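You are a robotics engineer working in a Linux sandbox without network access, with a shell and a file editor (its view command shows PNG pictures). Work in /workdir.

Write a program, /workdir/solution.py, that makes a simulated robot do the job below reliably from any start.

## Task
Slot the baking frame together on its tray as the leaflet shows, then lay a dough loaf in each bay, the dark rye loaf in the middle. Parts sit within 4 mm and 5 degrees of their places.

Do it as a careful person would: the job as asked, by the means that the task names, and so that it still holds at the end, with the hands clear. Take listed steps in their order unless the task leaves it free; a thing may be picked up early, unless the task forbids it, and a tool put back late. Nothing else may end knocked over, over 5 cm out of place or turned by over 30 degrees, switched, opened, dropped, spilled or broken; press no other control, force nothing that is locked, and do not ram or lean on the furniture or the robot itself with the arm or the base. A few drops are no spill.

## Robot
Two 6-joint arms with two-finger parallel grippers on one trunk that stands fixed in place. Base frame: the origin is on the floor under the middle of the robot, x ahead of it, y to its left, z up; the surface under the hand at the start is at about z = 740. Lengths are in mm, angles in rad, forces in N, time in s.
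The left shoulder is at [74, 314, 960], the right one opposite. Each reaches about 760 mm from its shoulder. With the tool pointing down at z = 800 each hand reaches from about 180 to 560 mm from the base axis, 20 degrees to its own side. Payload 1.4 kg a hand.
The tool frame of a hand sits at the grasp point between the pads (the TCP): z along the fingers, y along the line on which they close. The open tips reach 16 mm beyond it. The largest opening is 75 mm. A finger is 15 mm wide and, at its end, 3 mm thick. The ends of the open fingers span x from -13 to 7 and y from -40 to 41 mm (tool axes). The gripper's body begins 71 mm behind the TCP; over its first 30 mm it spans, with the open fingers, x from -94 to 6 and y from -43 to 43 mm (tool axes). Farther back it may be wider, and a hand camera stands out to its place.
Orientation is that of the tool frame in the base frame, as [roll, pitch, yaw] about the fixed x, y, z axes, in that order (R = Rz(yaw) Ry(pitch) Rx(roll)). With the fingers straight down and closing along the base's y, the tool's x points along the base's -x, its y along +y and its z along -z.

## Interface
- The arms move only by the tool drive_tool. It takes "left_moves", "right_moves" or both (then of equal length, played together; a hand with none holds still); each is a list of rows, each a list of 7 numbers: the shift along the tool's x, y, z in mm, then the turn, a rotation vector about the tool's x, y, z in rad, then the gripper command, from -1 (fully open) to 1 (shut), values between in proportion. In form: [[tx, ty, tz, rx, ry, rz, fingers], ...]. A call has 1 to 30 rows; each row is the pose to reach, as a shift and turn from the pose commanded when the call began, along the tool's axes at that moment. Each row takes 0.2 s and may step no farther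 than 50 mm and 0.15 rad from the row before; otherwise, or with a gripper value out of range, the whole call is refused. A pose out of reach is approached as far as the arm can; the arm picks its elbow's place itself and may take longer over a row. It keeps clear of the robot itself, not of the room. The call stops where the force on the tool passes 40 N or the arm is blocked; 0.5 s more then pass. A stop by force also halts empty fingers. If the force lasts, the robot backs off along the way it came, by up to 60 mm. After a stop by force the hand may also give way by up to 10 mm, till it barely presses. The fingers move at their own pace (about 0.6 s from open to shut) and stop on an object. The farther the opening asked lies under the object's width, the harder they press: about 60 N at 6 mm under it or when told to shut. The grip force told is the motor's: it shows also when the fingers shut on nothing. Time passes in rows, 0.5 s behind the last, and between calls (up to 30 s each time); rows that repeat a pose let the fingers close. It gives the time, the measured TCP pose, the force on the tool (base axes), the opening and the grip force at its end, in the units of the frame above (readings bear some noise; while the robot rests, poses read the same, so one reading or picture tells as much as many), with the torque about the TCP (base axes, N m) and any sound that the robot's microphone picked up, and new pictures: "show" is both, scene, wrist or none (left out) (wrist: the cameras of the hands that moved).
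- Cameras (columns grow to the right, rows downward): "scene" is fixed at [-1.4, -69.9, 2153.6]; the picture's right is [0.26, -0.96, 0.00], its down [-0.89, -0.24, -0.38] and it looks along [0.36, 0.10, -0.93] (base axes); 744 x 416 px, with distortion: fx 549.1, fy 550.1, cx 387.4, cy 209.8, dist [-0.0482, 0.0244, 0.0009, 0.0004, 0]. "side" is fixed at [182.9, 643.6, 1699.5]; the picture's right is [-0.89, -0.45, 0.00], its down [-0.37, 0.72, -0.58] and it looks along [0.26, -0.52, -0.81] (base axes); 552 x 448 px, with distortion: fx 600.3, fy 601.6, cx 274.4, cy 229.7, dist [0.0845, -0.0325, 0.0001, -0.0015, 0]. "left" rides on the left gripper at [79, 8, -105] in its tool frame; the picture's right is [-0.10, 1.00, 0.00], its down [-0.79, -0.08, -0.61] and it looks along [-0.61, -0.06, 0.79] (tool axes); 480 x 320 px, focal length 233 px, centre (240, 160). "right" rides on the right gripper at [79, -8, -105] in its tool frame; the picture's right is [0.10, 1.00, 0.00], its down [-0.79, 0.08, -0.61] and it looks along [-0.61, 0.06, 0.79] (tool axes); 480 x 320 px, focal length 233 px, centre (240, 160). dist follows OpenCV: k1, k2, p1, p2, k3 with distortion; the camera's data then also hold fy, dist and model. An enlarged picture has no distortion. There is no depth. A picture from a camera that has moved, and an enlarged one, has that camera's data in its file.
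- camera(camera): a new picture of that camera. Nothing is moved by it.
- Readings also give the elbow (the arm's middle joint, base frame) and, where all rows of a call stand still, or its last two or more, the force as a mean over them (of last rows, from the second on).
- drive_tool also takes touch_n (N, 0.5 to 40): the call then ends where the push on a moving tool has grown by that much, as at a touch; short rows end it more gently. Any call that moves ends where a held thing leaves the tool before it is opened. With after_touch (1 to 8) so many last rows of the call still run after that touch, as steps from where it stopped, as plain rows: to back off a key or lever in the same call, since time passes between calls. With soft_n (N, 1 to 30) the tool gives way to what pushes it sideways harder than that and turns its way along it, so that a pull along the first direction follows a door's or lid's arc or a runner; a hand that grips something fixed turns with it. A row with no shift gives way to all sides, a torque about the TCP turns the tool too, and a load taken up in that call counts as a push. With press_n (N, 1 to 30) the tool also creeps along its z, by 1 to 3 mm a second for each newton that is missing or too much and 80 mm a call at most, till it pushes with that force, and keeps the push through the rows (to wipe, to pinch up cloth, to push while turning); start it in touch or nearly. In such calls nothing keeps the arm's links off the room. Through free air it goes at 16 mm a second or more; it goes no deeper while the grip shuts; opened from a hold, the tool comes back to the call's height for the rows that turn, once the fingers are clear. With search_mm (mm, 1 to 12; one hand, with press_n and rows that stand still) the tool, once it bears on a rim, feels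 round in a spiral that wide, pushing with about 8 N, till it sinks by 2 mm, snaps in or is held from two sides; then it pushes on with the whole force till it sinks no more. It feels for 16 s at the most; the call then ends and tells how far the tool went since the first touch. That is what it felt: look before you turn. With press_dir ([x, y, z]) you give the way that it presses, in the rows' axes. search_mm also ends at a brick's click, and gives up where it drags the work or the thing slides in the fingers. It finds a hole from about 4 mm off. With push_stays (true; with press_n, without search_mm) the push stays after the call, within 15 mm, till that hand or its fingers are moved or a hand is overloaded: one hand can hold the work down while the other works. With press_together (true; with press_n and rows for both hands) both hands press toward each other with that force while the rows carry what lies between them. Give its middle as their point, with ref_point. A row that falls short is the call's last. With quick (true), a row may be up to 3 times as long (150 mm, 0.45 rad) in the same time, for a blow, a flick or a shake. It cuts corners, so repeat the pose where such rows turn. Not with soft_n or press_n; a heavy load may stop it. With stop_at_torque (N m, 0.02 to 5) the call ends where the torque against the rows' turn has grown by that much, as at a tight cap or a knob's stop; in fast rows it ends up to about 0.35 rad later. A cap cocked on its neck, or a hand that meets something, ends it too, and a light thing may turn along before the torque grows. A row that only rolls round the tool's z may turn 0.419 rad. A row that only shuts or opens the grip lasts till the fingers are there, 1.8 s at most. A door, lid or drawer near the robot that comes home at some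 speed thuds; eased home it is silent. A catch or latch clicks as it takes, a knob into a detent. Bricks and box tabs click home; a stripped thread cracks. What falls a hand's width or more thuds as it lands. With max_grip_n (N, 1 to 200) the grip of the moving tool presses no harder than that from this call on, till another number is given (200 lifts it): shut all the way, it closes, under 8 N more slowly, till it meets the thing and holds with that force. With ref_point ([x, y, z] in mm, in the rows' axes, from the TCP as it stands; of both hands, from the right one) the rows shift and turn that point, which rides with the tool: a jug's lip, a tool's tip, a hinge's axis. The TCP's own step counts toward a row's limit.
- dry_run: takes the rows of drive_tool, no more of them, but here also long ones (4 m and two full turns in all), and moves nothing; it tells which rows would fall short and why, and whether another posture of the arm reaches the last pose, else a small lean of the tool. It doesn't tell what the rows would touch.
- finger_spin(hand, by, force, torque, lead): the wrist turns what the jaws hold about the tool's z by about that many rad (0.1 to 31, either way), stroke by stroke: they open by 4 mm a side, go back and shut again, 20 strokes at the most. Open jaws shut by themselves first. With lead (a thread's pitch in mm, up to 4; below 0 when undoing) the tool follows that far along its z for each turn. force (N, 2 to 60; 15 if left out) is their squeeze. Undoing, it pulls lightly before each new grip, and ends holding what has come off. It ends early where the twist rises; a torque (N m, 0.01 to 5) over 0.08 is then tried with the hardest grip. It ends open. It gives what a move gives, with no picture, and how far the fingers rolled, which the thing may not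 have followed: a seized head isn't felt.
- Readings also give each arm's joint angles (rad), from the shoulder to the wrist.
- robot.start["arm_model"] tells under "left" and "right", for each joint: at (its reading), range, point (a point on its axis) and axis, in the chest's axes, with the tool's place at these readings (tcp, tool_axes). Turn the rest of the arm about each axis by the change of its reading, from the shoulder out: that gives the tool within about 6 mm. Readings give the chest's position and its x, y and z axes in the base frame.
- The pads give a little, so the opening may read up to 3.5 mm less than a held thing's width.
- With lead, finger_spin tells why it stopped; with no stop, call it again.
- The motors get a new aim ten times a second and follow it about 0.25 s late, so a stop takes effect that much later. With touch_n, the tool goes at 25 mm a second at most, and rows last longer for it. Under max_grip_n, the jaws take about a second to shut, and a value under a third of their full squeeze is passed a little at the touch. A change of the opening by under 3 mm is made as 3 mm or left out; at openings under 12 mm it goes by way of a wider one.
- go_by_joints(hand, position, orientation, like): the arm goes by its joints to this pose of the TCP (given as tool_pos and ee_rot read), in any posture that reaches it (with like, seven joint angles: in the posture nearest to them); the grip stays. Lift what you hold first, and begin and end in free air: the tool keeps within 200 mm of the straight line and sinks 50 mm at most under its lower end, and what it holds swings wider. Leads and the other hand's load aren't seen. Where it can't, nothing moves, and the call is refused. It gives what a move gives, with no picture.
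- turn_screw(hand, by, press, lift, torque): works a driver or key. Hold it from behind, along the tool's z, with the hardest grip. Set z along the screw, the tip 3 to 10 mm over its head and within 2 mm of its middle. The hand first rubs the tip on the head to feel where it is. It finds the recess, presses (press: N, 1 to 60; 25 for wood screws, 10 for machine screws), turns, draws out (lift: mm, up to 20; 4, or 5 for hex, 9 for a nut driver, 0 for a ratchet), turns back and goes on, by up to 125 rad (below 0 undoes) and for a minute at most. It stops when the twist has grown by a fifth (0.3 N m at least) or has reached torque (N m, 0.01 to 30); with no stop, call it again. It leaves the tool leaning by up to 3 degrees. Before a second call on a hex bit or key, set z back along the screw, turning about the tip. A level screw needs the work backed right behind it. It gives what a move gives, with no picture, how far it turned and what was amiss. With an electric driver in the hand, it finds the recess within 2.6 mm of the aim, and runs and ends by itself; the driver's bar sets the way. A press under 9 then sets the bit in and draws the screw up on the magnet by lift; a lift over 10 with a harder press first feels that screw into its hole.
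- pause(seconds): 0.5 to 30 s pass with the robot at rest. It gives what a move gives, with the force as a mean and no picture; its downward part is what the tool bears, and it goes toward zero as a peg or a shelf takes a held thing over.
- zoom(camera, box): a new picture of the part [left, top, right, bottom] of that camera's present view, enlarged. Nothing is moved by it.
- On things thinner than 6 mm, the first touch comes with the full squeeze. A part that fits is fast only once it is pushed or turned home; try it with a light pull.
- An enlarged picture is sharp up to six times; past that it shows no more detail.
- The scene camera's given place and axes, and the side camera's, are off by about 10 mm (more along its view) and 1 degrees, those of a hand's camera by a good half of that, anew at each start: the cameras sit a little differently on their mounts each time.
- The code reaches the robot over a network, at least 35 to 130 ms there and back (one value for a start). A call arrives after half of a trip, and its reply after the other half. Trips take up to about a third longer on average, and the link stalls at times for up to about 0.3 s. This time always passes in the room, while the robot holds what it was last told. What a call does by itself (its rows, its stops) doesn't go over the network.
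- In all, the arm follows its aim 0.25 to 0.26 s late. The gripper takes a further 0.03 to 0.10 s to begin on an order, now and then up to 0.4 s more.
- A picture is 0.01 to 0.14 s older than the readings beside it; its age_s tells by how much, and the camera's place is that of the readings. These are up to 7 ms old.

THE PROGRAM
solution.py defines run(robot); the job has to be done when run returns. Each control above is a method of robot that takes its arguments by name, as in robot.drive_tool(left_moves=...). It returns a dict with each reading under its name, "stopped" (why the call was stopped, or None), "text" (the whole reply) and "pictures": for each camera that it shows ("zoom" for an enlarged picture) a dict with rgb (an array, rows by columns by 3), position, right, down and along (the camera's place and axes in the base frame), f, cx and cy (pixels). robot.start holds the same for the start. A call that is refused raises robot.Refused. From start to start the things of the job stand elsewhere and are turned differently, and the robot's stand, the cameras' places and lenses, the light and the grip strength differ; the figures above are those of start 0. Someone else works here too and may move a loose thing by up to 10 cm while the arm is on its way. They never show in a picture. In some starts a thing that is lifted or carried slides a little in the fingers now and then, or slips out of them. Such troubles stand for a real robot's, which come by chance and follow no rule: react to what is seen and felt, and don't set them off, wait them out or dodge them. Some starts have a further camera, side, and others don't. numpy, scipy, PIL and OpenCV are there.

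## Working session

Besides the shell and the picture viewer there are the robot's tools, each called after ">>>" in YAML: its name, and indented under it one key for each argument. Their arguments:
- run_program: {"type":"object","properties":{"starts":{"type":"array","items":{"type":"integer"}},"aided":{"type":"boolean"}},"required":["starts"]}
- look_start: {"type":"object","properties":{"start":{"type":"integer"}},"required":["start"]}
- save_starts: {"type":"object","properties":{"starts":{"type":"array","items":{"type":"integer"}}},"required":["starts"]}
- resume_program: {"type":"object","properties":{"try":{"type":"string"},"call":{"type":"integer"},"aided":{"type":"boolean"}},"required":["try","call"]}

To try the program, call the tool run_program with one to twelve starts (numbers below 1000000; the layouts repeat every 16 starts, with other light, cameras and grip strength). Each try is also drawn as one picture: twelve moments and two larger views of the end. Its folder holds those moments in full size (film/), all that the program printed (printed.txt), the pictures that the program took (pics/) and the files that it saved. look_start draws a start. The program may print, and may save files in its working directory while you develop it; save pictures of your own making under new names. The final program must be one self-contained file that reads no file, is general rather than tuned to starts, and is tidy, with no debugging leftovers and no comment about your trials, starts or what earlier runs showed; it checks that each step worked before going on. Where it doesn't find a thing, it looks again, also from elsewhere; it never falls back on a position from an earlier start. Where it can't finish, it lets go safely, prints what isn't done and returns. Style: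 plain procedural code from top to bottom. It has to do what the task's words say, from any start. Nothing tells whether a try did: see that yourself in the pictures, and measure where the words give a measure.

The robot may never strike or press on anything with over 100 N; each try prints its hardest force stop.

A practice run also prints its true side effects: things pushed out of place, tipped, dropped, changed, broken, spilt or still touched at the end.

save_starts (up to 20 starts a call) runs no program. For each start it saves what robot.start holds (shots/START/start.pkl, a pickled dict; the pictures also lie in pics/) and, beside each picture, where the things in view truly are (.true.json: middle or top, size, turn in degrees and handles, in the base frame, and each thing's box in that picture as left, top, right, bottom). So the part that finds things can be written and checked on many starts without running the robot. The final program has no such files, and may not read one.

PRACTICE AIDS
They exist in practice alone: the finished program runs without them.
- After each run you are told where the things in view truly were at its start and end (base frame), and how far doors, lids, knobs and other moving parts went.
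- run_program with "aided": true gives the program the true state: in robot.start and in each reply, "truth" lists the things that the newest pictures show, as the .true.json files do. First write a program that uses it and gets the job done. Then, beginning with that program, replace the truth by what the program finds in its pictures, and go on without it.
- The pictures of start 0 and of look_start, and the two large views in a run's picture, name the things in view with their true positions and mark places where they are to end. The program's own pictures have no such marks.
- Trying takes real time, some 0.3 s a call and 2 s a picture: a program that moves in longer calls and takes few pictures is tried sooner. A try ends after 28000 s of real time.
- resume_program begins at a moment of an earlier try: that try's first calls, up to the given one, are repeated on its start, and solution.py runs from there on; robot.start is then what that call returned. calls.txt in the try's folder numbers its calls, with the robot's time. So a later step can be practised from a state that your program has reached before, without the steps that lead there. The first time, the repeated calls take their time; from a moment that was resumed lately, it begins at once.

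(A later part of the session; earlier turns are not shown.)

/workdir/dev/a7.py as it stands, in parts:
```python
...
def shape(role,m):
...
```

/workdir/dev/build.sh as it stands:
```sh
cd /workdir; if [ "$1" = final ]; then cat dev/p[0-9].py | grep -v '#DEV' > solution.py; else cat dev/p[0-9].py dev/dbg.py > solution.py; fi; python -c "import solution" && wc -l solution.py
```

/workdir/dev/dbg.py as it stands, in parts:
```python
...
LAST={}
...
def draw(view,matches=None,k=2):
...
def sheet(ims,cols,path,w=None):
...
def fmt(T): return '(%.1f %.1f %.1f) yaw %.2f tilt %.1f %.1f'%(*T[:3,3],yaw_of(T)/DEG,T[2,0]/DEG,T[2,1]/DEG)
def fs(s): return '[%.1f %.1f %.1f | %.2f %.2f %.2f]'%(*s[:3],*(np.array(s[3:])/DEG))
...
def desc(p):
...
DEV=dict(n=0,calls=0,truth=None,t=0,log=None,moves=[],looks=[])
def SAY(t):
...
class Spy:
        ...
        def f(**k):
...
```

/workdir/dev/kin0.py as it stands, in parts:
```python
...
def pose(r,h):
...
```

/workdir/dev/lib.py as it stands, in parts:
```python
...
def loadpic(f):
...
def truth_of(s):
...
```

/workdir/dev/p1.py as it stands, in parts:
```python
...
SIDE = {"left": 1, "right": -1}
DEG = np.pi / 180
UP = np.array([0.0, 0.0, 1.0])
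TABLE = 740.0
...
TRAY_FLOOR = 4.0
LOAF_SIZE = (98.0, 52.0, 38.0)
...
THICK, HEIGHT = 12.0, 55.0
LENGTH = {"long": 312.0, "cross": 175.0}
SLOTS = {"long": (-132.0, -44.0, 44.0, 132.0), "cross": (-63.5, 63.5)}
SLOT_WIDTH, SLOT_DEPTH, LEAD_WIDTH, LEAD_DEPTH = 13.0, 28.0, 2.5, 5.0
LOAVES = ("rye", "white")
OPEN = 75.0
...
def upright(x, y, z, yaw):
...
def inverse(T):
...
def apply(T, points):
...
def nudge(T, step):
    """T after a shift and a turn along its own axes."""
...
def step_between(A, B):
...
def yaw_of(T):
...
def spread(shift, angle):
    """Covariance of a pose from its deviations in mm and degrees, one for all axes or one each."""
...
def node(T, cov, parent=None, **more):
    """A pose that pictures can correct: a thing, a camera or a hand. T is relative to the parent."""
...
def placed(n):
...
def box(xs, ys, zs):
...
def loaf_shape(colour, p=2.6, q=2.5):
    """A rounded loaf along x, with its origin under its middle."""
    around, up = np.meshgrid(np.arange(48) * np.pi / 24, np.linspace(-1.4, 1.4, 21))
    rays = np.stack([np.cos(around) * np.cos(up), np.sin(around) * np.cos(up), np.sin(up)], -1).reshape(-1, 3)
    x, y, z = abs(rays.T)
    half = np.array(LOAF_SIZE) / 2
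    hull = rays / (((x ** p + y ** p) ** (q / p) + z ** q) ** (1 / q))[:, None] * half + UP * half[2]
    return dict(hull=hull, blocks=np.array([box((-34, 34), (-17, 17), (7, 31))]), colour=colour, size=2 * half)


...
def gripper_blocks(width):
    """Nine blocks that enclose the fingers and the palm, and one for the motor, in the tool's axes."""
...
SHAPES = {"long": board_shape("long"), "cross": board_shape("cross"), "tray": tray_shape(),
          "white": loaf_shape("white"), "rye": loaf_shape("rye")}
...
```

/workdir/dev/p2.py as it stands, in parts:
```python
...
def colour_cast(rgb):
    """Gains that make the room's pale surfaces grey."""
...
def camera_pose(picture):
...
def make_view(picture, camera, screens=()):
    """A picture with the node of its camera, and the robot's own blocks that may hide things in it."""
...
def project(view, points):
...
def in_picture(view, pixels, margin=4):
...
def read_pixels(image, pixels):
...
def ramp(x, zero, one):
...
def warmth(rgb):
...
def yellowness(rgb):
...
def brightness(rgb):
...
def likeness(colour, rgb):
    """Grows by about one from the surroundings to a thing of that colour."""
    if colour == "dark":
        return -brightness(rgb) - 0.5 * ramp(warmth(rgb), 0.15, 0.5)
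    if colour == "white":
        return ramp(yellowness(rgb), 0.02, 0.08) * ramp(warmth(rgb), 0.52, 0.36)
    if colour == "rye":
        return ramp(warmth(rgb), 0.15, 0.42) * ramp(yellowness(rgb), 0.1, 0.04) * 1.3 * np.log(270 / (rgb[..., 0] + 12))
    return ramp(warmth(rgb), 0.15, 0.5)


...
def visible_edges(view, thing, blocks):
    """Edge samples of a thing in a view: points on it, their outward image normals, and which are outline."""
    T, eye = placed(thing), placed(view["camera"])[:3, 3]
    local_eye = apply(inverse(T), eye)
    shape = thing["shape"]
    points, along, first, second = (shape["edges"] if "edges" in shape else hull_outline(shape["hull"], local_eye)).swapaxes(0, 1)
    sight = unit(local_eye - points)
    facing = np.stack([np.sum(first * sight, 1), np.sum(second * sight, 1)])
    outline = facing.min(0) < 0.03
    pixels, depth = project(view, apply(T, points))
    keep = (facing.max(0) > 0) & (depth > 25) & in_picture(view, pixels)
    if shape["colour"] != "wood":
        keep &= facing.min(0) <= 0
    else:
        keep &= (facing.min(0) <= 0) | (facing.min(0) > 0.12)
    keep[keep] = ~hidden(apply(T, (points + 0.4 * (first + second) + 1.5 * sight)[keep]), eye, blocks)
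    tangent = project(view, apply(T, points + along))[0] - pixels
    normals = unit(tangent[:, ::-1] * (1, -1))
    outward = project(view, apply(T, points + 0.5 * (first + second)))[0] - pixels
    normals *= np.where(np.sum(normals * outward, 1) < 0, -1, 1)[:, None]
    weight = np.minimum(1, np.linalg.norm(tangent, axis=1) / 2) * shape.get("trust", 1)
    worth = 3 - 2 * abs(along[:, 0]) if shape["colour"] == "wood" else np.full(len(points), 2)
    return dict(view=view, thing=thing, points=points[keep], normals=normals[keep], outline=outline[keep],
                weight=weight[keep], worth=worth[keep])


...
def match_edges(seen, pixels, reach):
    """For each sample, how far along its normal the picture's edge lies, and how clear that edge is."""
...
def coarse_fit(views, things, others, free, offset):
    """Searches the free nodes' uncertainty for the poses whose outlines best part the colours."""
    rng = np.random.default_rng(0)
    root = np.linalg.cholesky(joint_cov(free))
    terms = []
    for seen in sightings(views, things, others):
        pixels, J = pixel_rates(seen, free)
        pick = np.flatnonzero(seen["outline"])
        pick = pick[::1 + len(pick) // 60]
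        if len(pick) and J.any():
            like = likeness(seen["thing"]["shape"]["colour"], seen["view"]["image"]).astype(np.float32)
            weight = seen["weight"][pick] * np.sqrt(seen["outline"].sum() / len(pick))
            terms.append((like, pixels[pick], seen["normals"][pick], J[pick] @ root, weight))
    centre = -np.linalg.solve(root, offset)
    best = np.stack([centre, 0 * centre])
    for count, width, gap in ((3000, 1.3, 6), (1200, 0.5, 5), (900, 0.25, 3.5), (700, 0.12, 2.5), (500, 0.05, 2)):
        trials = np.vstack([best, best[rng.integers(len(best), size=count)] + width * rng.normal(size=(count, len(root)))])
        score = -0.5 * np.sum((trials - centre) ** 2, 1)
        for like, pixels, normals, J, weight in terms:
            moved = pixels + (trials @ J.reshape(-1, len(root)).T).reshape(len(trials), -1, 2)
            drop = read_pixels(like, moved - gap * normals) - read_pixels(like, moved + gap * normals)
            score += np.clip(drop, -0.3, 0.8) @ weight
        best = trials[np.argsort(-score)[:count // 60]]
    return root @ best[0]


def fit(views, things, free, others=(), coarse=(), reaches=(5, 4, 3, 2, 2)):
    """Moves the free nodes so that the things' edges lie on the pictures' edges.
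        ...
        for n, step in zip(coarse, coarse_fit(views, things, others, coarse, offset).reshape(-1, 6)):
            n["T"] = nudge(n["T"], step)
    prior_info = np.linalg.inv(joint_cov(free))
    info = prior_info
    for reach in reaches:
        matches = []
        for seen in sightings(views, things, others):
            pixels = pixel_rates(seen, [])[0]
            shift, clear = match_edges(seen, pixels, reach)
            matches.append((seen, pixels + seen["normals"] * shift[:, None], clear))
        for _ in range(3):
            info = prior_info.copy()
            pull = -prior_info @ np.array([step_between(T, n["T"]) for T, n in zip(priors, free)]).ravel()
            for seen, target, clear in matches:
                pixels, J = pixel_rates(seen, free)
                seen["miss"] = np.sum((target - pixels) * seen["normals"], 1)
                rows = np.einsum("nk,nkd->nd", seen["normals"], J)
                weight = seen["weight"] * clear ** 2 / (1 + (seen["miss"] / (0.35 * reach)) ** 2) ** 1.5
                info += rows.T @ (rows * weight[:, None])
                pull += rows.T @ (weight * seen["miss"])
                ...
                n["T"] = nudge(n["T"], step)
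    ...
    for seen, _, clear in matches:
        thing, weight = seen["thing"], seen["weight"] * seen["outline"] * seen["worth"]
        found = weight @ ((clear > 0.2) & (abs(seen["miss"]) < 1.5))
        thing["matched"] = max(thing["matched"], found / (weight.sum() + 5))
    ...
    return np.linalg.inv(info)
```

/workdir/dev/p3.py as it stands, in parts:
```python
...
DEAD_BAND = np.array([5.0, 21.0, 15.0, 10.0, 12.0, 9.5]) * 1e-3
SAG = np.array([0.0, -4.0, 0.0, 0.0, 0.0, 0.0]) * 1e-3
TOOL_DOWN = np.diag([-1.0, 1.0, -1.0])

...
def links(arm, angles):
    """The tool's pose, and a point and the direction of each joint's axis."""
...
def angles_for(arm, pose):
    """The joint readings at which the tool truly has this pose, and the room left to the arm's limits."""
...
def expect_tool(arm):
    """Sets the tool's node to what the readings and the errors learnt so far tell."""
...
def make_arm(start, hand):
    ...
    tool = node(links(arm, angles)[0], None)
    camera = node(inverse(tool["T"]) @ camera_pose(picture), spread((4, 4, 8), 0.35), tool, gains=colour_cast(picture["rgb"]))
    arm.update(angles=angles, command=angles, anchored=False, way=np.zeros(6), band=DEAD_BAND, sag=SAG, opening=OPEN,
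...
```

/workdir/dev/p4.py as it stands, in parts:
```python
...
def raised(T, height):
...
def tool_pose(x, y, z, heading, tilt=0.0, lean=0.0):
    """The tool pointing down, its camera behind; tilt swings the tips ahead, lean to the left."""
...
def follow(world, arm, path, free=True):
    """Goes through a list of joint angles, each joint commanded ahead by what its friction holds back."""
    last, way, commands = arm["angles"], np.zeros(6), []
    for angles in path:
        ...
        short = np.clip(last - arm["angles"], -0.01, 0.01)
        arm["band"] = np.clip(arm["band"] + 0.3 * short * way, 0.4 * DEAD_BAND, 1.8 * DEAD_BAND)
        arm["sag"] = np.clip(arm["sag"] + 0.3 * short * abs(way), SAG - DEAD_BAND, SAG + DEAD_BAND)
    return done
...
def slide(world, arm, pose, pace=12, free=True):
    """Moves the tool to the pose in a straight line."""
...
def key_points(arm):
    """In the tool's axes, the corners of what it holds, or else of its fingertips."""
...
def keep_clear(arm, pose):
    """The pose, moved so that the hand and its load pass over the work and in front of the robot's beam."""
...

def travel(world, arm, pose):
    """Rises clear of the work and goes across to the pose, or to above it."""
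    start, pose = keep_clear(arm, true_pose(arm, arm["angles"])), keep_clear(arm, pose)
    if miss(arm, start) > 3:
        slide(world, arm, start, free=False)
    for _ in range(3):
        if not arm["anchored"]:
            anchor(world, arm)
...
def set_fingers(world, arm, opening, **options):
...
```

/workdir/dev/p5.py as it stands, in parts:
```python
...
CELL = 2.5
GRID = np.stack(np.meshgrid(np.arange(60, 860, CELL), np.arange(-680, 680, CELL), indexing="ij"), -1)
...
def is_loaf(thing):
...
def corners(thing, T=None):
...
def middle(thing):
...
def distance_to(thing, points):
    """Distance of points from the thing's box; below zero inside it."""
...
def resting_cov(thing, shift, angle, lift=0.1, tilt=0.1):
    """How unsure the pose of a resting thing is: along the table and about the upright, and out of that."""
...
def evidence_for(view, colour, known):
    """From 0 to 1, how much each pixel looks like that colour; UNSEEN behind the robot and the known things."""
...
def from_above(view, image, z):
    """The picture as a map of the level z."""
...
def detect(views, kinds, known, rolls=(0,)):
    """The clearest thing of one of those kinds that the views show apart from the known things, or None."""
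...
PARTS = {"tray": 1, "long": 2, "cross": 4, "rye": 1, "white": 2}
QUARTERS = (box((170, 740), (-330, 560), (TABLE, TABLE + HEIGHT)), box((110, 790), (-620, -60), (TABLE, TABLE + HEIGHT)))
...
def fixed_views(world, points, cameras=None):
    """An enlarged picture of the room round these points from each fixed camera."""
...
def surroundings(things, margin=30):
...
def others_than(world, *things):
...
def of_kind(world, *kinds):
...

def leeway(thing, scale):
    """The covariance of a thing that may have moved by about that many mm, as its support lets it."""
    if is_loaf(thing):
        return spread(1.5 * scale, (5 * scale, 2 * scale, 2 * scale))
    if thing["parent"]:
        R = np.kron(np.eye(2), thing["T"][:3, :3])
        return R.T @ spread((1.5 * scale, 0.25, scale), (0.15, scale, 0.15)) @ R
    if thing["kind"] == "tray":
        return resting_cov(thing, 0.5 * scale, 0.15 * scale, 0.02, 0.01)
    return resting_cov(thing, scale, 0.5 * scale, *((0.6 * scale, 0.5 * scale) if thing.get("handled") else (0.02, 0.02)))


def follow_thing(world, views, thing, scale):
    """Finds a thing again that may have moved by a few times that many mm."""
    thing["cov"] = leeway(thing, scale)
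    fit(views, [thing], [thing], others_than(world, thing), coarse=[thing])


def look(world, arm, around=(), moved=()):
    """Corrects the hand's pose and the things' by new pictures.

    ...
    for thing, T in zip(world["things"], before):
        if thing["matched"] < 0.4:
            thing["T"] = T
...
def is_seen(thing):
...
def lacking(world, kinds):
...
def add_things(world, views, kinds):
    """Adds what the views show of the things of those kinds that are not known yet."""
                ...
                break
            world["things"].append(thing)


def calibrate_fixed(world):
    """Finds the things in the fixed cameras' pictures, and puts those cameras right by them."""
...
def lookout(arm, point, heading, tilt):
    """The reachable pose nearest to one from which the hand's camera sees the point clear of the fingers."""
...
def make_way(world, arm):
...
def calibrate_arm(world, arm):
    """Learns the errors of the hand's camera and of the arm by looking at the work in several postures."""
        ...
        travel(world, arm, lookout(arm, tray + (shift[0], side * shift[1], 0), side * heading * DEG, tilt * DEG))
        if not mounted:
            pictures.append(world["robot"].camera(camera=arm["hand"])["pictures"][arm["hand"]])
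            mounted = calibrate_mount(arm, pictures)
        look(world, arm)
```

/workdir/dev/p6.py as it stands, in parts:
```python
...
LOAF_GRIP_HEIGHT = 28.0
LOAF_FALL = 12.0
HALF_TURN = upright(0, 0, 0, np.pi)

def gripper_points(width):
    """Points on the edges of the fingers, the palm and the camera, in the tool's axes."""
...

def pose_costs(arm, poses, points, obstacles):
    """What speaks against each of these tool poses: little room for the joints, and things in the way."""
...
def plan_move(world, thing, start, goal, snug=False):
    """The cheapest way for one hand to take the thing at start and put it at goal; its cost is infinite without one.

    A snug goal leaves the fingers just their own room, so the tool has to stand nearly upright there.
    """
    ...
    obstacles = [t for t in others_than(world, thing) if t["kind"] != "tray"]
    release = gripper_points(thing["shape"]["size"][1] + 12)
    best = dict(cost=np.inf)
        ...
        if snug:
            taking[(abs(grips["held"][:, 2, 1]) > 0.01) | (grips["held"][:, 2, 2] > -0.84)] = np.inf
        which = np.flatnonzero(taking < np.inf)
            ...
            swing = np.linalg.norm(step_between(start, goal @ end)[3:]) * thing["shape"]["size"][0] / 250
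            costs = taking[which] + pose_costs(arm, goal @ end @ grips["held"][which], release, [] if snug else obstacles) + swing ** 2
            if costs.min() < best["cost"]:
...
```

```bash
cd /workdir; python - <<'E'
import pickle,glob,numpy as np
R=pickle.load(open(sorted(glob.glob('runs/*/r.pkl'))[-1],'rb'))
for pi in(0,1):
  for mode in('step','pulse','double'):
    print(pi,mode)
    for j in range(6 if pi==0 else 4):
        print(' j%d'%j,' | '.join(','.join('%.0f'%(1e3*r[4][j]*r[3]) for r in R if r[:3]==(pi,mode,k)) for k in(.8,1.0,1.2,1.4,1.6,1.8,2.0,2.3,2.6)).replace('-0','0'))
E
```

```text
0 step
 j0 0,0,2,2 | 3,2,6,1 | 3,2,5,2 | 5,2,5,1 | 6,2,7,2 | 6,1,6,5 | 6,2,7,4 | 6,2,11,8 | 7,5,15,11
 j1 12,0,2,0 | 2,4,2,0 | 22,5,1,0 | 33,23,4,-1 | 2,5,32,19 | 23,16,26,35 | 3,0,29,28 | 25,29,37,44 | 29,36,50,59
 j2 -2,0,17,18 | 25,5,36,37 | -9,1,75,69 | -1,2,10,50 | 42,40,-19,9 | 12,25,24,0 | 66,72,13,8 | 46,38,21,1 | 62,51,32,17
 j3 14,0,1,0 | 1,4,0,-2 | 30,13,-24,-15 | 23,13,1,-2 | 0,1,18,3 | 14,6,5,16 | 2,0,10,11 | 11,8,14,27 | 4,11,12,20
 j4 4,0,4,0 | 4,0,2,2 | 6,1,5,7 | 5,6,6,10 | 7,5,7,11 | 10,11,11,12 | 14,10,15,16 | 16,12,14,16 | 19,18,19,23
 j5 2,0,2,0 | 2,2,2,2 | 4,3,0,1 | 8,6,6,7 | 9,7,3,6 | 9,7,9,1 | 10,11,7,9 | 16,12,6,10 | 12,16,7,14
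0 pulse
 j0 -1,-1,2,1 | 2,1,0,1 | -1,0,-1,-1 | 2,-1,2,1 | 2,2,-1,2 | -4,0,1,0 | 0,2,3,4 | 0,3,-3,-1 | 2,4,0,2
 j1 -1,-1,1,0 | 0,0,0,1 | 0,-1,5,5 | 3,0,9,10 | 1,1,26,29 | 24,16,24,32 | 17,32,28,16 | 23,38,22,27 | 26,19,30,36
 j2 10,19,-10,-1 | 13,1,0,-2 | 0,14,-31,-16 | 3,12,0,0 | 15,27,-9,-6 | 12,16,12,-1 | 26,6,10,24 | 12,-5,21,8 | 4,17,4,-14
 j3 0,-1,1,-1 | 1,6,2,4 | 8,0,11,14 | 2,3,0,0 | -2,-3,10,14 | 9,6,4,10 | 4,4,8,-5 | 11,18,1,9 | 15,-2,9,18
 j4 0,0,0,0 | 0,0,0,0 | 0,0,0,2 | 2,1,1,2 | 2,3,3,4 | 11,8,7,10 | 9,8,10,10 | 11,9,13,10 | 9,7,14,13
 j5 0,0,0,0 | 0,0,0,0 | 2,0,0,2 | 0,0,0,2 | 2,0,5,2 | 7,11,6,5 | 9,5,5,5 | 10,7,12,12 | 12,7,12,9
0 double
 j0 -2,-1,0,0 | 0,-2,-1,-1 | -3,0,0,1 | 1,-1,0,-1 | 0,-1,0,-1 | 2,1,-1,-1 | 0,0,2,5 | 2,3,2,-1 | 3,2,-1,3
 j1 0,2,0,1 | 0,0,0,1 | 0,0,0,0 | 2,0,9,0 | -1,1,10,9 | 21,10,9,20 | 18,16,13,32 | 12,9,28,18 | 29,14,12,14
 j2 3,-7,9,3 | 20,0,5,0 | 17,10,10,18 | 15,7,-4,12 | 29,14,6,1 | -4,25,20,12 | 0,12,18,-5 | 28,16,-12,3 | -13,2,21,3
 j3 0,1,-3,-1 | -2,0,-1,0 | -3,-2,-5,-2 | 2,5,3,-2 | -11,2,-2,6 | 9,1,-10,2 | 8,12,-8,0 | -2,5,11,10 | 14,17,-4,11
 j4 2,0,0,0 | 0,0,0,0 | 0,0,0,0 | 3,2,3,6 | 6,3,3,6 | 6,7,7,9 | 9,7,9,9 | 7,7,9,10 | 5,7,10,9
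 j5 0,0,0,0 | 0,0,0,0 | 0,2,0,0 | 2,5,2,2 | 4,5,2,3 | 2,3,7,7 | 4,10,3,2 | 5,7,7,7 | 7,7,7,7
1 step
 j0 4,1,1,1 | 4,2,2,1 | 5,4,4,4 | 6,1,5,1 | 5,2,7,1 | 5,2,4,2 | 7,1,7,5 | 6,1,13,11 | 6,4,16,12
 j1 0,1,7,2 | 7,12,9,8 | 3,2,26,21 | 21,18,23,31 | 15,14,35,24 | 31,24,33,42 | 24,29,44,41 | 38,40,44,49 | 46,50,51,54
 j2 1,0,2,0 | 1,4,3,3 | 8,18,0,0 | 9,9,12,1 | 16,15,2,10 | 14,16,16,1 | 29,27,12,19 | 27,26,24,24 | 30,23,38,36
 j3 3,2,2,0 | 6,5,3,0 | 7,1,5,2 | 7,7,4,2 | 13,12,10,4 | 11,10,10,13 | 11,9,14,8 | 16,15,14,11 | 18,24,14,10
1 pulse
 j0 -2,-1,-1,-2 | 0,0,2,1 | 0,0,0,-3 | -3,0,2,0 | 2,0,2,5 | 0,3,-2,3 | -1,4,-1,2 | -4,-2,2,3 | 1,4,5,4
 j1 0,0,0,3 | 0,1,3,3 | 2,3,6,13 | -1,0,19,22 | 12,17,18,24 | 12,11,23,24 | 13,8,20,15 | 4,10,10,19 | 0,11,14,13
 j2 5,3,0,-1 | 1,0,0,-2 | 10,3,4,0 | 16,19,0,0 | 9,3,5,0 | 8,16,6,9 | 22,28,13,14 | 24,18,13,8 | 31,14,5,14
 j3 2,-2,0,-1 | 0,2,2,4 | 2,2,0,0 | 5,3,1,2 | 3,5,1,2 | 11,4,5,5 | 5,2,2,4 | 7,6,13,10 | 0,8,13,7
1 double
 j0 -3,-2,1,-2 | 0,0,0,0 | 1,0,1,2 | 0,0,-1,2 | -1,1,-1,0 | 0,-2,1,0 | -3,1,4,5 | 0,-3,1,0 | 1,5,3,5
 j1 -2,0,-1,0 | -1,0,5,9 | 1,0,9,11 | 9,7,22,18 | 0,7,10,16 | -2,0,16,21 | -1,-4,20,11 | 9,5,8,6 | -3,0,6,15
 j2 0,0,1,0 | 8,1,0,-2 | 10,8,0,0 | 15,12,-5,0 | 12,16,7,0 | 17,16,0,0 | 17,18,-5,1 | 2,8,0,8 | 16,12,14,7
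 j3 0,0,0,-1 | -1,1,0,1 | 1,0,-1,1 | 0,3,1,2 | 2,2,1,4 | 7,7,4,3 | 5,9,6,7 | 11,5,11,10 | 3,4,0,-2
```

```bash
cd /workdir; cat > dev/a6.py <<'E'
exec(open('dev/lib.py').read())
for s in range(16):
    for t in truth_of(s):
        if 'dough' in t['name'] and t['tilt']>2:
            a=t['tilt']*DEG;e=t['foot_top_z'][1]-t['foot_top_z'][0];f=np.arange(91)*DEG;ext=np.sin(a)*(98*np.cos(f)+52*np.sin(f))+38*np.cos(a)
            ok=f[abs(ext-e)<1.2];print(s,t['name'][0],t['tilt'],e,'roll %.0f..%.0f'%(t['tilt']*np.sin(ok.min()),t['tilt']*np.sin(ok.max())) if len(ok) else '?',end='; ')
print()
M,L=pickle.load(open('runs/009_start10/log.pkl','rb'));F=sorted(glob.glob('runs/009_start10/pics/*.png'))[4:]
C=[int(l.split()[0]) for l in open('runs/009_start10/calls.txt') if 'zoom' in l or 'camera' in l];print(len(F),len(C));F=dict(zip(C,F))
st=pickle.load(open('shots/10/start.pkl','rb'));G=[colour_cast(st['pictures'][c]['rgb']) for c in('scene','side','right')]
for kx,ky,kz in((1,.86,1),(1,.88,1),(1,.9,1),(1.03,.88,1.03),(1.06,.88,1.06),(1,.88,1.08),(1.03,.86,1.03)):
    r=[];o=''
    for l in L:
        if l['c'] in(397,402,482,569):
            k,T,_=[t for t in l['things'] if t[2]][0];V=[make_view(loadpic(F[l['c']-2+i]),node(l['cams'][i],None,gains=G[i]),list(apply(l['tool'],gripper_blocks(45)[:9 if i==2 else 10]))) for i in range(3)]
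            H=tool_pose(-4,0,28,0,8*DEG*(l['c']<450));sh=dict(SHAPES[k]);sh['hull']=sh['hull']*(kx,ky,kz);n=node(l['tool']@inverse(H),spread((4,.5,4),(.5,4,2)),shape=sh);T0=n['T']
            fit(V,[n],[n],coarse=[n]);o+=' %.2f'%(n['found']/n['shown']);r+=[m for s,_,cl in LAST['m'] for m in s['miss'][cl>.3]]
    print(kx,ky,kz,o,len(r),'%.2f %.2f'%(np.median(r),np.median(np.abs(r))),fs(step_between(T0,n['T'])))
E
python dev/a6.py
```

```text
1 r 16 57.0 roll 15..16; 1 w 10 56.0 roll 1..8; 3 r 18 64.0 roll 16..16; 3 w 16 67.0 roll 3..11; 4 r 26 60.0 roll 26..26; 7 r 13 57.0 roll 11..12; 11 r 6 48.0 roll 0..5; 11 w 24 57.0 roll 24..24; 12 r 24 58.0 roll 24..24; 12 w 19 63.0 roll 17..18; 13 r 10 55.0 roll 0..9; 14 w 14 61.0 roll 0..12; 
278 278
1 0.86 1  0.59 0.72 0.47 0.45 349 0.07 0.66 [1.7 -0.2 0.6 | 0.09 1.09 1.04]
1 0.88 1  0.57 0.64 0.46 0.53 328 0.12 0.57 [1.9 0.2 0.4 | -0.01 0.33 0.70]
1 0.9 1  0.52 0.53 0.55 0.54 325 -0.03 0.52 [2.5 0.1 0.7 | -0.01 -0.60 0.32]
1.03 0.88 1.03  0.54 0.63 0.50 0.52 338 0.08 0.57 [3.7 -0.0 0.6 | 0.05 -1.72 -0.10]
1.06 0.88 1.06  0.53 0.64 0.51 0.48 345 0.02 0.56 [5.0 0.2 0.2 | -0.06 -1.68 0.86]
1 0.88 1.08  0.51 0.64 0.52 0.55 349 0.07 0.60 [3.1 -0.0 -0.4 | 0.01 -1.65 -0.06]
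1.03 0.86 1.03  0.53 0.71 0.46 0.38 344 0.16 0.60 [4.2 -0.2 0.3 | 0.10 -2.36 -0.15]
```

```bash
cd /workdir && python - <<'E'
s=open('dev/a6.py').read()
s=s[:s.index('for s in range(16)')]+s[s.index('M,L=pickle'):]
s=s.replace(s[s.index('for kx,ky,kz in'):s.index('\n    r=[]')],'ims=[]\nfor kx,ky,kz in((1,.88,1),):')
s=s.replace("for m in s['miss'][cl>.3]]","for m in s['miss'][cl>.3]];ims+=[cv2.resize(draw(V[1],k=1)[60:400,100:440],(340,340)),draw(V[2])[90:430,330:670]]")
s+="sheet(ims,4,'v/a.png')\n"
open('dev/a6.py','w').write(s)
E
python dev/a6.py
```

```text
278 278
1 0.88 1  0.57 0.64 0.46 0.53 328 0.12 0.57 [1.9 0.2 0.4 | -0.01 0.33 0.70]
```

View /workdir/v/a.png

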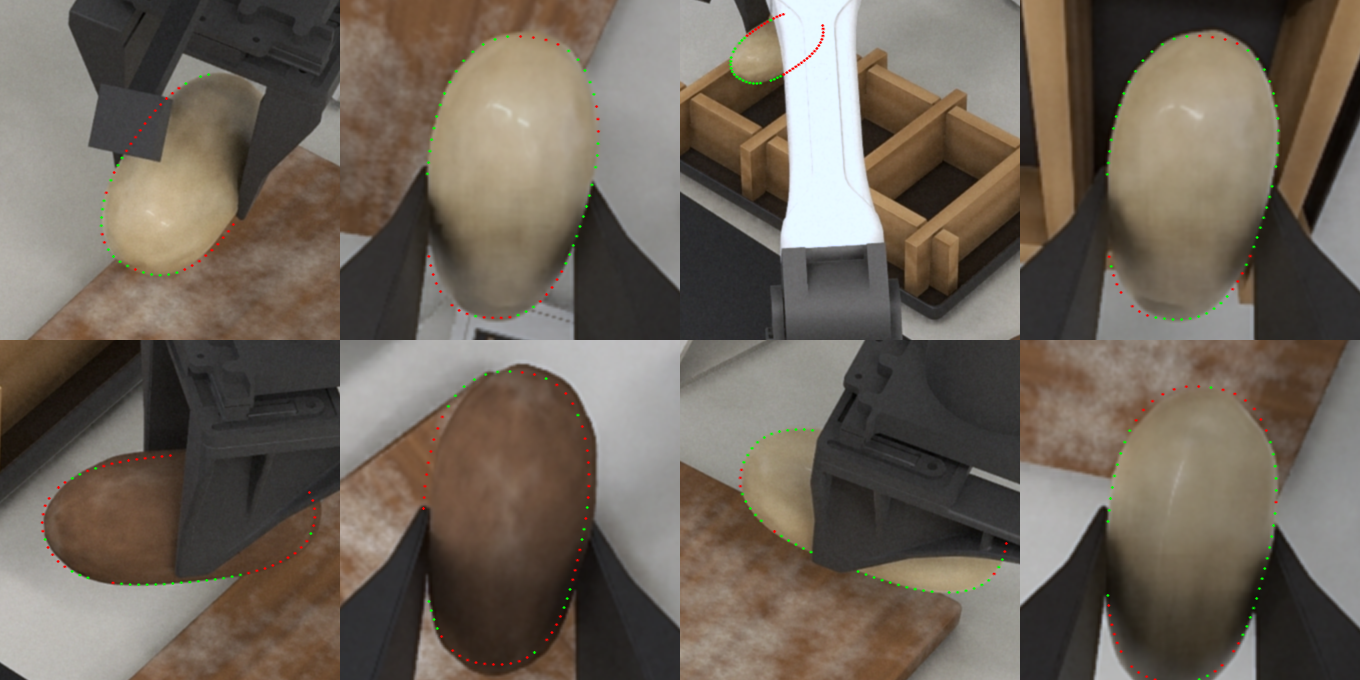

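```bash
cd /workdir && cat > dev/ed.py <<'E'
import re
def sub(f,a,b):
    p=f'/workdir/dev/{f}.py';s=open(p).read();assert s.count(a)==1,(f,a,s.count(a));open(p,'w').write(s.replace(a,b))
def func(f,name,new):
    p=f'/workdir/dev/{f}.py';s=open(p).read();m=re.search(r'^def %s\(.*?(?=\n\n\n|\n*\Z)'%name,s,re.S|re.M);assert m,name
    s=s[:m.start()]+new.strip('\n')+s[m.end():];open(p,'w').write(re.sub(r'\n{4,}','\n\n\n',s))
E
python - <<'E'
exec(open('/workdir/dev/ed.py').read())
sub('p1','colour=colour, size=2 * half)','colour=colour, size=2 * half, trust=0.35)')
sub('p2','return ramp(yellowness(rgb), 0.02, 0.08) * ramp(warmth(rgb), 0.52, 0.36)','return ramp(yellowness(rgb), 0.02, 0.08) * ramp(warmth(rgb), 0.56, 0.4) + 0.5 * (brightness(rgb) - 6)')
sub('p2','''        thing, weight = seen["thing"], seen["weight"] * seen["outline"] * seen["worth"]
        found = weight @ ((clear > 0.2) & (abs(seen["miss"]) < 1.5))''','''        thing, weight = seen["thing"], seen["worth"] * seen["outline"]
        found = weight @ ((clear > 0.2) & (abs(seen["miss"]) < 1.5 * seen["slack"]))''')
sub('p2','''    weight = np.minimum(1, np.linalg.norm(tangent, axis=1) / 2) * shape.get("trust", 1)
    worth = 3 - 2 * abs(along[:, 0]) if shape["colour"] == "wood" else np.full(len(points), 2)
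''','''    weight = np.minimum(1, np.linalg.norm(tangent, axis=1) / 2)
    worth = weight * (3 - 2 * abs(along[:, 0]) if shape["colour"] == "wood" else 1)
    slack = np.clip(0.7 * view["f"] / np.linalg.norm(local_eye), 1, 2) if "hull" in shape else 1
''')
sub('p2','weight=weight[keep], worth=worth[keep])','weight=weight[keep] * shape.get("trust", 1), worth=worth[keep], slack=slack)')
sub('p2','shift, clear = match_edges(seen, pixels, reach)','shift, clear = match_edges(seen, pixels, round(reach * seen["slack"]))')
sub('p2','(seen["miss"] / (0.35 * reach))','(seen["miss"] / (0.35 * reach * seen["slack"]))')
sub('p2','weight = seen["weight"][pick] * np.sqrt','weight = seen["worth"][pick] * np.sqrt')
func('p2','colour_cast','''
def colour_cast(pictures):
    """Gains that make the pale table top grey in these pictures of one camera."""
    table = box(np.arange(250, 720, 8), np.arange(-480, 480, 8), (TABLE,))
    samples = []
    for picture in pictures:
        view = make_view(picture, node(camera_pose(picture), None, gains=np.ones(3)))
        pixels, depth = project(view, table)
        samples.append(read_pixels(view["image"], pixels)[in_picture(view, pixels) & (depth > 25)] + 1)
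    samples = np.vstack(samples + [np.full((1, 3), 250.0)])
    samples = samples[samples.max(1) < 254]
    samples = samples[samples.min(1) >= np.percentile(samples.min(1), 65)]
    return np.median(samples.mean(1, keepdims=True) / samples, 0)
''')
sub('p3','gains=colour_cast(picture["rgb"])','gains=colour_cast([picture])')
sub('p3','TOOL_DOWN = ','STEP_SCATTER = np.array([1.0, 3.5, 4.0, 1.6, 1.6, 2.0]) * 1e-3\nTOOL_DOWN = ')
func('p4','miss','''
def miss(arm, pose, upward=0.3):
    """How far the key points are from where this pose has them; upward is the weight of their height."""
    points = key_points(arm)
    return np.linalg.norm((apply(pose, points) - apply(arm["tool"]["T"], points)) * (1, 1, upward), axis=1).max()
''')
func('p4','settle','''
def settle(world, arm, pose, within, upward=0.3, tries=7, free=True):
    """Nudges joints until the readings put the tool at the pose. The big joints move in jerks, so they are spared."""
    choices = np.array(list(itertools.product((0, 1), repeat=6)))[1:]
    for attempt in range(tries):
        expect_tool(arm)
        if miss(arm, pose, upward) < within * (1 + 0.12 * attempt):
            return
        T, points, axes = links(arm, arm["angles"])
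        keys = key_points(arm)
        rates = (np.cross(axes, apply(T, keys)[:, None] - points) * (1, 1, upward)).swapaxes(1, 2).reshape(-1, 6)
        wanted = ((apply(pose, keys) - apply(arm["tool"]["T"], keys)) * (1, 1, upward)).ravel()
        steps = np.array([np.linalg.solve((rates * c).T @ (rates * c) + 900 * np.eye(6), (rates * c).T @ wanted) for c in choices])
        costs = np.sum((steps @ rates.T - wanted) ** 2, 1) + choices @ np.sum((rates * STEP_SCATTER) ** 2, 0)
        if not follow(world, arm, [arm["angles"] + steps[costs.argmin()]], free):
            return
''')
sub('p4','if miss(arm, start) > 3:','if miss(arm, start, 1) > 6:')
sub('p4','''        arm["band"] = np.clip(arm["band"] + 0.3 * short * way, 0.4 * DEAD_BAND, 1.8 * DEAD_BAND)
        arm["sag"] = np.clip(arm["sag"] + 0.3 * short * abs(way), SAG - DEAD_BAND, SAG + DEAD_BAND)''','''        short *= np.where(abs(arm["angles"] - first) < 0.002, 0.5, 0.25)
        arm["band"] = np.clip(arm["band"] + short * way, 0.4 * DEAD_BAND, 1.8 * DEAD_BAND)
        arm["sag"] = np.clip(arm["sag"] + short * abs(way), SAG - DEAD_BAND, SAG + DEAD_BAND)''')
sub('p4','    last, way, commands = arm["angles"], np.zeros(6), []','    first = last = arm["angles"]\n    way, commands = np.zeros(6), []')
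func('p5','leeway','''
def leeway(thing, scale):
    """The covariance of a thing that may have moved by about that many mm, as the fingers or its support let it."""
    if thing["parent"]:
        return spread((1.5 * scale, 0.2, scale), (0.15, scale, 0.5 * scale if is_loaf(thing) else 0.15))
    if is_loaf(thing):
        return spread(1.3 * scale, (0.02, 2 * scale, 2 * scale))
    if thing["kind"] == "tray":
        return resting_cov(thing, 0.7 * scale, 0.2 * scale, 0.02, 0.01)
    return resting_cov(thing, scale, 0.5 * scale, *((0.02, 0.02) if thing.get("level") else (0.6 * scale, 0.6 * scale)))


def set_level(world, thing):
    """Puts a board that was seen all but flat on the table or the tray exactly on it."""
    on_tray = any(distance_to(tray, (*middle(thing)[:2], TABLE + 1)) < 0 for tray in of_kind(world, "tray"))
    floor, T = TABLE + TRAY_FLOOR * on_tray, thing["T"]
    thing["level"] = thing["kind"] in LENGTH and not thing["parent"] and abs(corners(thing)[::2, 2] - floor).max() < 5
    if thing["level"]:
        thing["T"] = upright(*apply(T, 0.7 * HEIGHT * UP)[:2], floor, yaw_of(T))
''')
sub('p5','''    fit(views, [thing], [thing], others_than(world, thing), coarse=[thing])
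''','''    fit(views, [thing], [thing], others_than(world, thing), coarse=[thing])
    set_level(world, thing)
''')
sub('p5','''            world["things"].append(thing)
''','''            world["things"].append(thing)
            set_level(world, thing)
''')
sub('p5','''        if thing["matched"] < 0.4:''','''        if thing["matched"] < 0.35:''')
sub('p5','''        if not mounted:
            pictures.append(world["robot"].camera(camera=arm["hand"])["pictures"][arm["hand"]])
''','''        if not mounted:
            pictures.append(world["robot"].camera(camera=arm["hand"])["pictures"][arm["hand"]])
            arm["camera"]["gains"] = colour_cast(pictures)
''')
open('/workdir/dev/p5.py','a').write('''

def refresh(world, views, kinds):
    """Follows the things that these views don't show where they were, and adds those of the kinds that are lacking."""
    for thing in world["things"]:
        thing["cov"] = leeway(thing, 0.6)
    if world["things"]:
        fit(views, world["things"], world["things"])
    for thing in [t for t in world["things"] if not t["parent"] and t["shown"] > 30 and not is_seen(t)]:
        follow_thing(world, views, thing, 4)
        if not is_seen(thing):
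            SAY("lost %s %.2f %d/%d" % (thing["kind"], thing["matched"], thing["found"], thing["shown"]))  #DEV
            world["things"] = others_than(world, thing)
    add_things(world, views, kinds)


def overview(world):
    return fixed_views(world, QUARTERS[0]) + fixed_views(world, QUARTERS[1])


def search(world, kinds):
    """Looks over the table with the arms aside, and then with the hands' cameras while one of the kinds is lacking."""
    make_way(world, None)
    refresh(world, overview(world), PARTS)
    for arm in world["arms"][::-1 if kinds[-1] in LOAVES else 1]:
        for x, y in ((230, 440), (260, 180), (430, 380), (430, 60), (620, 330), (620, 60), (400, 600)):
            if not lacking(world, kinds):
                return
            make_way(world, arm)
            travel(world, arm, lookout(arm, np.array([x, SIDE[arm["hand"]] * y, TABLE]), 0, 0.3 * ramp(x, 300, 620)))
            add_things(world, look(world, arm) + fixed_views(world, QUARTERS[kinds[-1] in LOAVES]), kinds)
''')
sub('p6','| (grips["held"][:, 2, 2] > -0.84)] = np.inf','] = np.inf')
sub('p6','taking[(abs(grips["held"][:, 2, 1]) > 0.01) ]','taking[abs(grips["held"][:, 2, 1]) > 0.01]')
sub('p6','release = gripper_points(thing["shape"]["size"][1] + 12)','release = gripper_points(20 if snug else thing["shape"]["size"][1] + 16)')
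sub('p6','[] if snug else obstacles','obstacles')
sub('p6','so the tool has to stand nearly upright there','so the tool may not lean there')
sub('p6','LOAF_FALL = 12.0\n','')
open('/workdir/dev/p6.py','a').write('''

def free_spots(world, thing):
    """Poses at which the thing can be set down on bare table, within the ground on which the things first stood."""
    views = overview(world)
    bare = np.max([from_above(v, evidence_for(v, "table", []), TABLE) for v in views], 0) > 0.6
    ground = np.zeros(bare.shape, np.uint8)
    cv2.fillConvexPoly(ground, cv2.convexHull(((world["ground"] - GRID[0, 0]) / CELL)[:, ::-1].astype(np.int32)), 1)
    room = CELL * cv2.distanceTransform(cv2.medianBlur(ground * bare, 5), cv2.DIST_L2, 5)
    length, width, _ = thing["shape"]["size"]
    spine = box(np.linspace(width - length, length - width, 9) / 2, (0,), (0,))
    spots = []
    for x, y in GRID[::10, ::10][room[::10, ::10] > width / 2 + 12]:
        for yaw in np.arange(8) * np.pi / 8:
            cells = np.clip((apply(upright(x, y, 0, yaw), spine)[:, :2] - GRID[0, 0]) / CELL, 0, np.array(room.shape) - 1)
            if room[tuple(cells.astype(int).T)].min() > width / 2 + 12:
                spots.append(upright(x, y, TABLE, yaw))
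    return [spots[k] for k in np.random.default_rng(0).permutation(len(spots))[:300]]


def plan_detour(world, things, goal):
    """A move to a spot on the table from which one of the things can be taken to the goal with a new grip."""
    snug = is_loaf(things[0])
    spots = free_spots(world, things[0])
    onward = [min(plan_move(world, things[0], spot, goal, snug)["cost"], 30 + np.linalg.norm((spot - goal)[:2, 3]) / 10) for spot in spots]
    best = dict(cost=np.inf)
    for k in np.argsort(onward):
        for thing in things:
            if onward[k] < best["cost"] - 4:
                plan = plan_move(world, thing, thing["T"], spots[k])
                if plan["cost"] + onward[k] < best["cost"]:
                    best = dict(plan, cost=plan["cost"] + onward[k], spot=spots[k])
    return best
''')
E
cat > dev/p7.py <<'E'


# ---------------------------------------------------------------- taking and putting

LOAF_SQUEEZE = 3.5
LOAF_RELEASE = 56.0


def holds(arm):
    width = arm["held"]["shape"]["size"][1]
    return 0.55 * width < arm["width"] < 1.3 * width


def let_go(world, arm, opening):
    """Opens the fingers and rises clear of the work."""
    thing, arm["held"] = arm["held"], None
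    thing.update(T=placed(thing), parent=None, shape=SHAPES[thing["kind"]])
    set_fingers(world, arm, opening)
    slide(world, arm, raised(arm["tool"]["T"], 40), 7, free=False)
    slide(world, arm, keep_clear(arm, arm["tool"]["T"]), free=False)


def take(world, plan):
    """Shuts the fingers on the thing. Tells whether it was where it should be and is now between them."""
    arm, thing = plan["arm"], plan["thing"]
    make_way(world, arm)
    travel(world, arm, raised(thing["T"] @ plan["take"], 60), plan["opening"])
    look(world, arm, [thing], [thing])
    above = corners(thing)[:, 2].max() + 7 - apply(thing["T"] @ plan["take"], plan["points"])[:, 2].min()
    for height in (above, 0):
        if not is_seen(thing) or angles_for(arm, thing["T"] @ plan["take"])[1] < 0:
            return False
        slide(world, arm, raised(thing["T"] @ plan["take"], height), 8)
        look(world, arm)
        settle(world, arm, raised(thing["T"] @ plan["take"], height), 1.6, 0.3 if height else 0.8, 4, height > 0)
    SAY("grip miss %.1f" % miss(arm, thing["T"] @ plan["take"], 1))  #DEV
    if not is_seen(thing) or miss(arm, thing["T"] @ plan["take"], 1) > 8:
        return False
    set_fingers(world, arm, 0, max_grip_n=LOAF_SQUEEZE if is_loaf(thing) else 200)
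    slip = step_between(inverse(plan["held"]), inverse(arm["tool"]["T"]) @ thing["T"] @ plan["take"] @ inverse(plan["held"]))
    thing.update(T=nudge(inverse(plan["held"]), slip * (1, 0, 1, 0, 1, 0)), parent=arm["tool"], level=False)
    if is_loaf(thing):
        squash = (1.02, (arm["width"] + 1) / LOAF_SIZE[1], 1.02)
        thing["shape"] = dict(thing["shape"], hull=thing["shape"]["hull"] * squash, blocks=thing["shape"]["blocks"] * squash)
    arm["held"] = thing
    return keeps_hold(world, arm)


def keeps_hold(world, arm):
    """Tells whether the thing is still between the fingers; if not, it is no longer known where it is."""
    if not holds(arm):
        SAY("DROPPED width %.1f" % arm["width"])  #DEV
        world["things"] = others_than(world, arm["held"])
        let_go(world, arm, min(OPEN, arm["width"] + 12))
    return arm["held"] is not None


def watch(world, arm, around, widely=False):
    """Looks at the held thing and the things around its goal, and follows those that have slid."""
    views = look(world, arm, [arm["held"]] + around, [arm["held"]] * widely)
    strays = [t for t in [arm["held"]] + around if t["found"] < (0.45 if is_loaf(t) else 0.62) * t["shown"]]
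    if strays:
        SAY("strays " + " ".join("%s %d/%d" % (t["kind"], t["found"], t["shown"]) for t in strays))  #DEV
        for thing in strays:
            before = dict(thing)
            follow_thing(world, views, thing, 6 if thing["parent"] else 3)
            if thing["found"] < before["found"] + 0.1 * before["shown"]:
                thing.update(before)
    return all(is_seen(t) for t in around if t["kind"] != "cross" and t["shown"] > 60)


def put(world, plan, goal, around):
    """Carries the held thing to the pose that goal() tells and lowers it there. Tells whether it got there."""
    arm, thing = plan["arm"], plan["thing"]

    def aim(height):
        return raised(goal() @ plan["end"], height) @ inverse(thing["T"])

    if angles_for(arm, aim(0))[1] < 0:
        return False
    travel(world, arm, aim(0))
    if not keeps_hold(world, arm) or not watch(world, arm, around, True):
        return False
    SAY("in hand " + fs(step_between(inverse(plan["held"]), thing["T"])) + " w%.1f" % arm["width"])  #DEV
    if not around:
        stages, within = (2,), 2.0
    elif is_loaf(thing):
        fall = HEIGHT + goal()[2, 3] - apply(aim(0), (6, 0, -17))[2]
        stages, within = (fall + 30, fall), 0.9
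    else:
        stages, within = (HEIGHT + 6, SLOT_DEPTH + 6) if thing["kind"] == "cross" else (22, 3.5), 0.7
    for height in stages:
        slide(world, arm, aim(height), 6)
        for _ in range(3):
            if not keeps_hold(world, arm) or (arm["tool"]["T"] - aim(height))[2, 3] > 9:
                return False
            settle(world, arm, aim(height), within * (1 + (height == 22)), 0.45 if height == stages[-1] else 0.3)
            if not keeps_hold(world, arm) or not watch(world, arm, around):
                return False
            SAY("h%d miss %.1f %s" % (height, miss(arm, aim(height)), fs(step_between(raised(goal() @ plan["end"], height), placed(thing)))))  #DEV
            if miss(arm, aim(height)) < within + (0.6 if height == stages[-1] else 1.2):
                break
    if around and thing["kind"] == "cross":
        slide(world, arm, aim(-2), 4, free=False)
        if not keeps_hold(world, arm):
            return False
        watch(world, arm, around)
        SAY("seated " + fs(step_between(goal() @ plan["end"], placed(thing))))  #DEV
        return corners(thing)[::2, 2].max() - goal()[2, 3] < 12
    return True


def carry(world, plan, goal, around):
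    """Takes a thing to its goal and lets go. If that fails, it ends on the table and all is looked over again."""
    arm, thing = plan["arm"], plan["thing"]
    home = upright(*thing["T"][:3, 3], yaw_of(thing["T"]))
    if take(world, plan):
        for _ in range(3):
            if arm["held"] and put(world, plan, goal, around):
                let_go(world, arm, (LOAF_RELEASE if around else 66) if is_loaf(thing) else THICK + 20)
                thing["T"] = upright(*middle(thing)[:2], goal()[2, 3], yaw_of(thing["T"]))
                look(world, arm, [thing] + around, [thing])
                SAY("left at " + fs(step_between(goal() @ plan["end"], placed(thing))))  #DEV
                if is_seen(thing):
                    return
            elif arm["held"]:
                SAY("PUT FAILED")  #DEV
                travel(world, arm, arm["tool"]["T"])
                follow_work(world, arm)
    if arm["held"]:
        put(world, dict(plan, end=np.eye(4)), lambda: home, [])
    if arm["held"]:
        let_go(world, arm, plan["opening"])
    SAY("SEARCH")  #DEV
    search(world, ("tray", thing["kind"]))


def follow_work(world, arm):
    """Finds the tray again if it has been moved, and takes what stands on it along."""
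    tray = of_kind(world, "tray")[0]
    if not is_seen(tray):
        views = fixed_views(world, QUARTERS[0])
        found = detect(views, ("tray",), [arm["held"]])
        if found:
            shift = found["T"] @ (HALF_TURN if found["T"][:3, 0] @ tray["T"][:3, 0] < 0 else np.eye(4)) @ inverse(tray["T"])
            for thing in [t for t in others_than(world, arm["held"]) if distance_to(tray, t["T"][:3, 3]) < 5]:
                thing["T"] = shift @ thing["T"]
                follow_thing(world, views, thing, 3)


# ---------------------------------------------------------------- the job

PLACES = ([("long", y) for y in SLOTS["cross"]] + [("cross", x) for x in SLOTS["long"]]
          + [("white", 88.0), ("rye", 0.0), ("white", -88.0)])


def place_on_tray(world, kind, at):
    """Where the leaflet has the part: at tells how far from the middle of the tray."""
    T = of_kind(world, "tray")[0]["T"]
    tray = upright(*T[:2, 3], TABLE + TRAY_FLOOR, yaw_of(T) % np.pi)
    return tray @ (upright(0, at, 0, 0) if kind == "long" else upright(at, 0, 0, np.pi / 2))


def offset(thing, goal):
    """The step from the goal to the thing, whichever way round it lies."""
    return step_between(goal, thing["T"] @ (HALF_TURN if thing["T"][:3, 0] @ goal[:3, 0] < 0 else np.eye(4)))


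def occupant(world, kind, at):
    for thing in of_kind(world, kind):
        step = offset(thing, place_on_tray(world, kind, at))
        if not thing["parent"] and np.hypot(*step[:2]) < 25 and np.linalg.norm(step[3:]) < 0.6:
            return thing
    return None


def goal_for(world, kind, at):
    """The part's place, adapted to the long sides that stand already."""
    goal = place_on_tray(world, kind, at)
    sides = [(y, occupant(world, "long", y)) for y in SLOTS["cross"] if kind != "long" or y != at]
    sides = [nudge(place_on_tray(world, "long", y), offset(t, place_on_tray(world, "long", y))) for y, t in sides if t]
    if kind == "long":
        return nudge(goal, 0.6 * step_between(goal, sides[0] @ upright(0, 2 * at, 0, 0)) * FLAT) if sides else goal
    if len(sides) < 2:
        return goal
    a, b = (apply(T, (at, 0, 0)) for T in sides)
    return upright(*(a + b)[:2] / 2, goal[2, 3], np.arctan2(*(b - a)[[1, 0]]))


FLAT = np.array([1, 1, 0, 0, 0, 1])


def is_seated(world, kind, at, slack):
    thing = occupant(world, kind, at)
    if not thing:
        return False
    step = offset(thing, goal_for(world, kind, at))
    if kind == "long" and not any(occupant(world, "cross", x) for x in SLOTS["long"]):
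        return thing["level"] and max(abs(step[0]), abs(step[1]) + SLOTS["long"][-1] * abs(step[5])) < 1.6 * slack
    return is_loaf(thing) or thing["level"]


def bring(world, kind, at):
    """Makes one move toward filling a place."""
    if lacking(world, (kind,)):
        search(world, ("tray", kind))
    used = [occupant(world, *place) for place in PLACES if place != (kind, at)]
    things = [occupant(world, kind, at)] if occupant(world, kind, at) else [t for t in others_than(world, *used) if t["kind"] == kind]
    things = [t for t in things if t["T"][2, 2] > 0.8]
    if not things:
        return
    goal = raised(goal_for(world, kind, at), 12 * (kind in LOAVES))
    plan = min((plan_move(world, t, t["T"], goal, kind in LOAVES) for t in things), key=lambda p: p["cost"])
    SAY("== %s %s %s" % (kind, at, desc(plan)))  #DEV
    if plan["cost"] < np.inf:
        around = of_kind(world, "tray") + [t for t in used if t and not is_loaf(t)]
        carry(world, plan, lambda: goal_for(world, kind, at), around)
        return
    make_way(world, None)
    plan = plan_detour(world, things, goal)
    SAY("== detour %s %s" % (desc(plan), fmt(plan.get("spot", goal))))  #DEV
    if plan["cost"] < np.inf:
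        carry(world, plan, lambda: plan["spot"], [])


def run(robot):
    start = robot.start
    world = dict(robot=robot, arms=[make_arm(start, hand) for hand in SIDE], things=[], cameras=[])
    for name in ("scene", "side"):
        if name in start["pictures"]:
            picture = start["pictures"][name]
            camera = node(camera_pose(picture), spread((8, 8, 15), 0.7), name=name, gains=colour_cast([picture]))
            camera["whole"] = make_view(picture, camera)
            world["cameras"].append(camera)
    make_way(world, None)
    calibrate_fixed(world)
    for arm in world["arms"]:
        calibrate_arm(world, arm)
    if lacking(world, ("tray", "long", "cross")):
        search(world, ("tray", "long", "cross"))
    world["ground"] = surroundings(world["things"], 15)[:, :2]
    tries = dict.fromkeys(PLACES, 0)
    while of_kind(world, "tray"):
        place = next((p for p in PLACES if not is_seated(world, *p, 1 + 0.2 * tries[p])), None)
        if place is None or tries[place] >= 5:
            break
        tries[place] += 1
        bring(world, *place)
    make_way(world, None)
    look(world, None, of_kind(world, "tray"))
    SAY("FINAL " + " ".join("%s(%.1f %.1f %.1f)" % (p[0][0], *(offset(occupant(world, *p), place_on_tray(world, *p)) / (1, 1, 1, 1, 1, DEG))[[0, 1, 5]]) if occupant(world, *p) else "NONE" for p in PLACES))  #DEV
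E
python - <<'E'
exec(open('/workdir/dev/ed.py').read())
sub('p4','''def travel(world, arm, pose):
    """Rises clear of the work and goes across to the pose, or to above it."""''','''def travel(world, arm, pose, opening=None):
    """Rises clear of the work and goes across to the pose, or to above it, with the fingers taking a new opening."""''')
sub('p4','''        slide(world, arm, start, free=False)
    for _ in range(3):''','''        slide(world, arm, start, free=False)
    arm["opening"] = opening or arm["opening"]
    for _ in range(3):''')
E
sh dev/build.sh
```

```text
1508 solution.py
```

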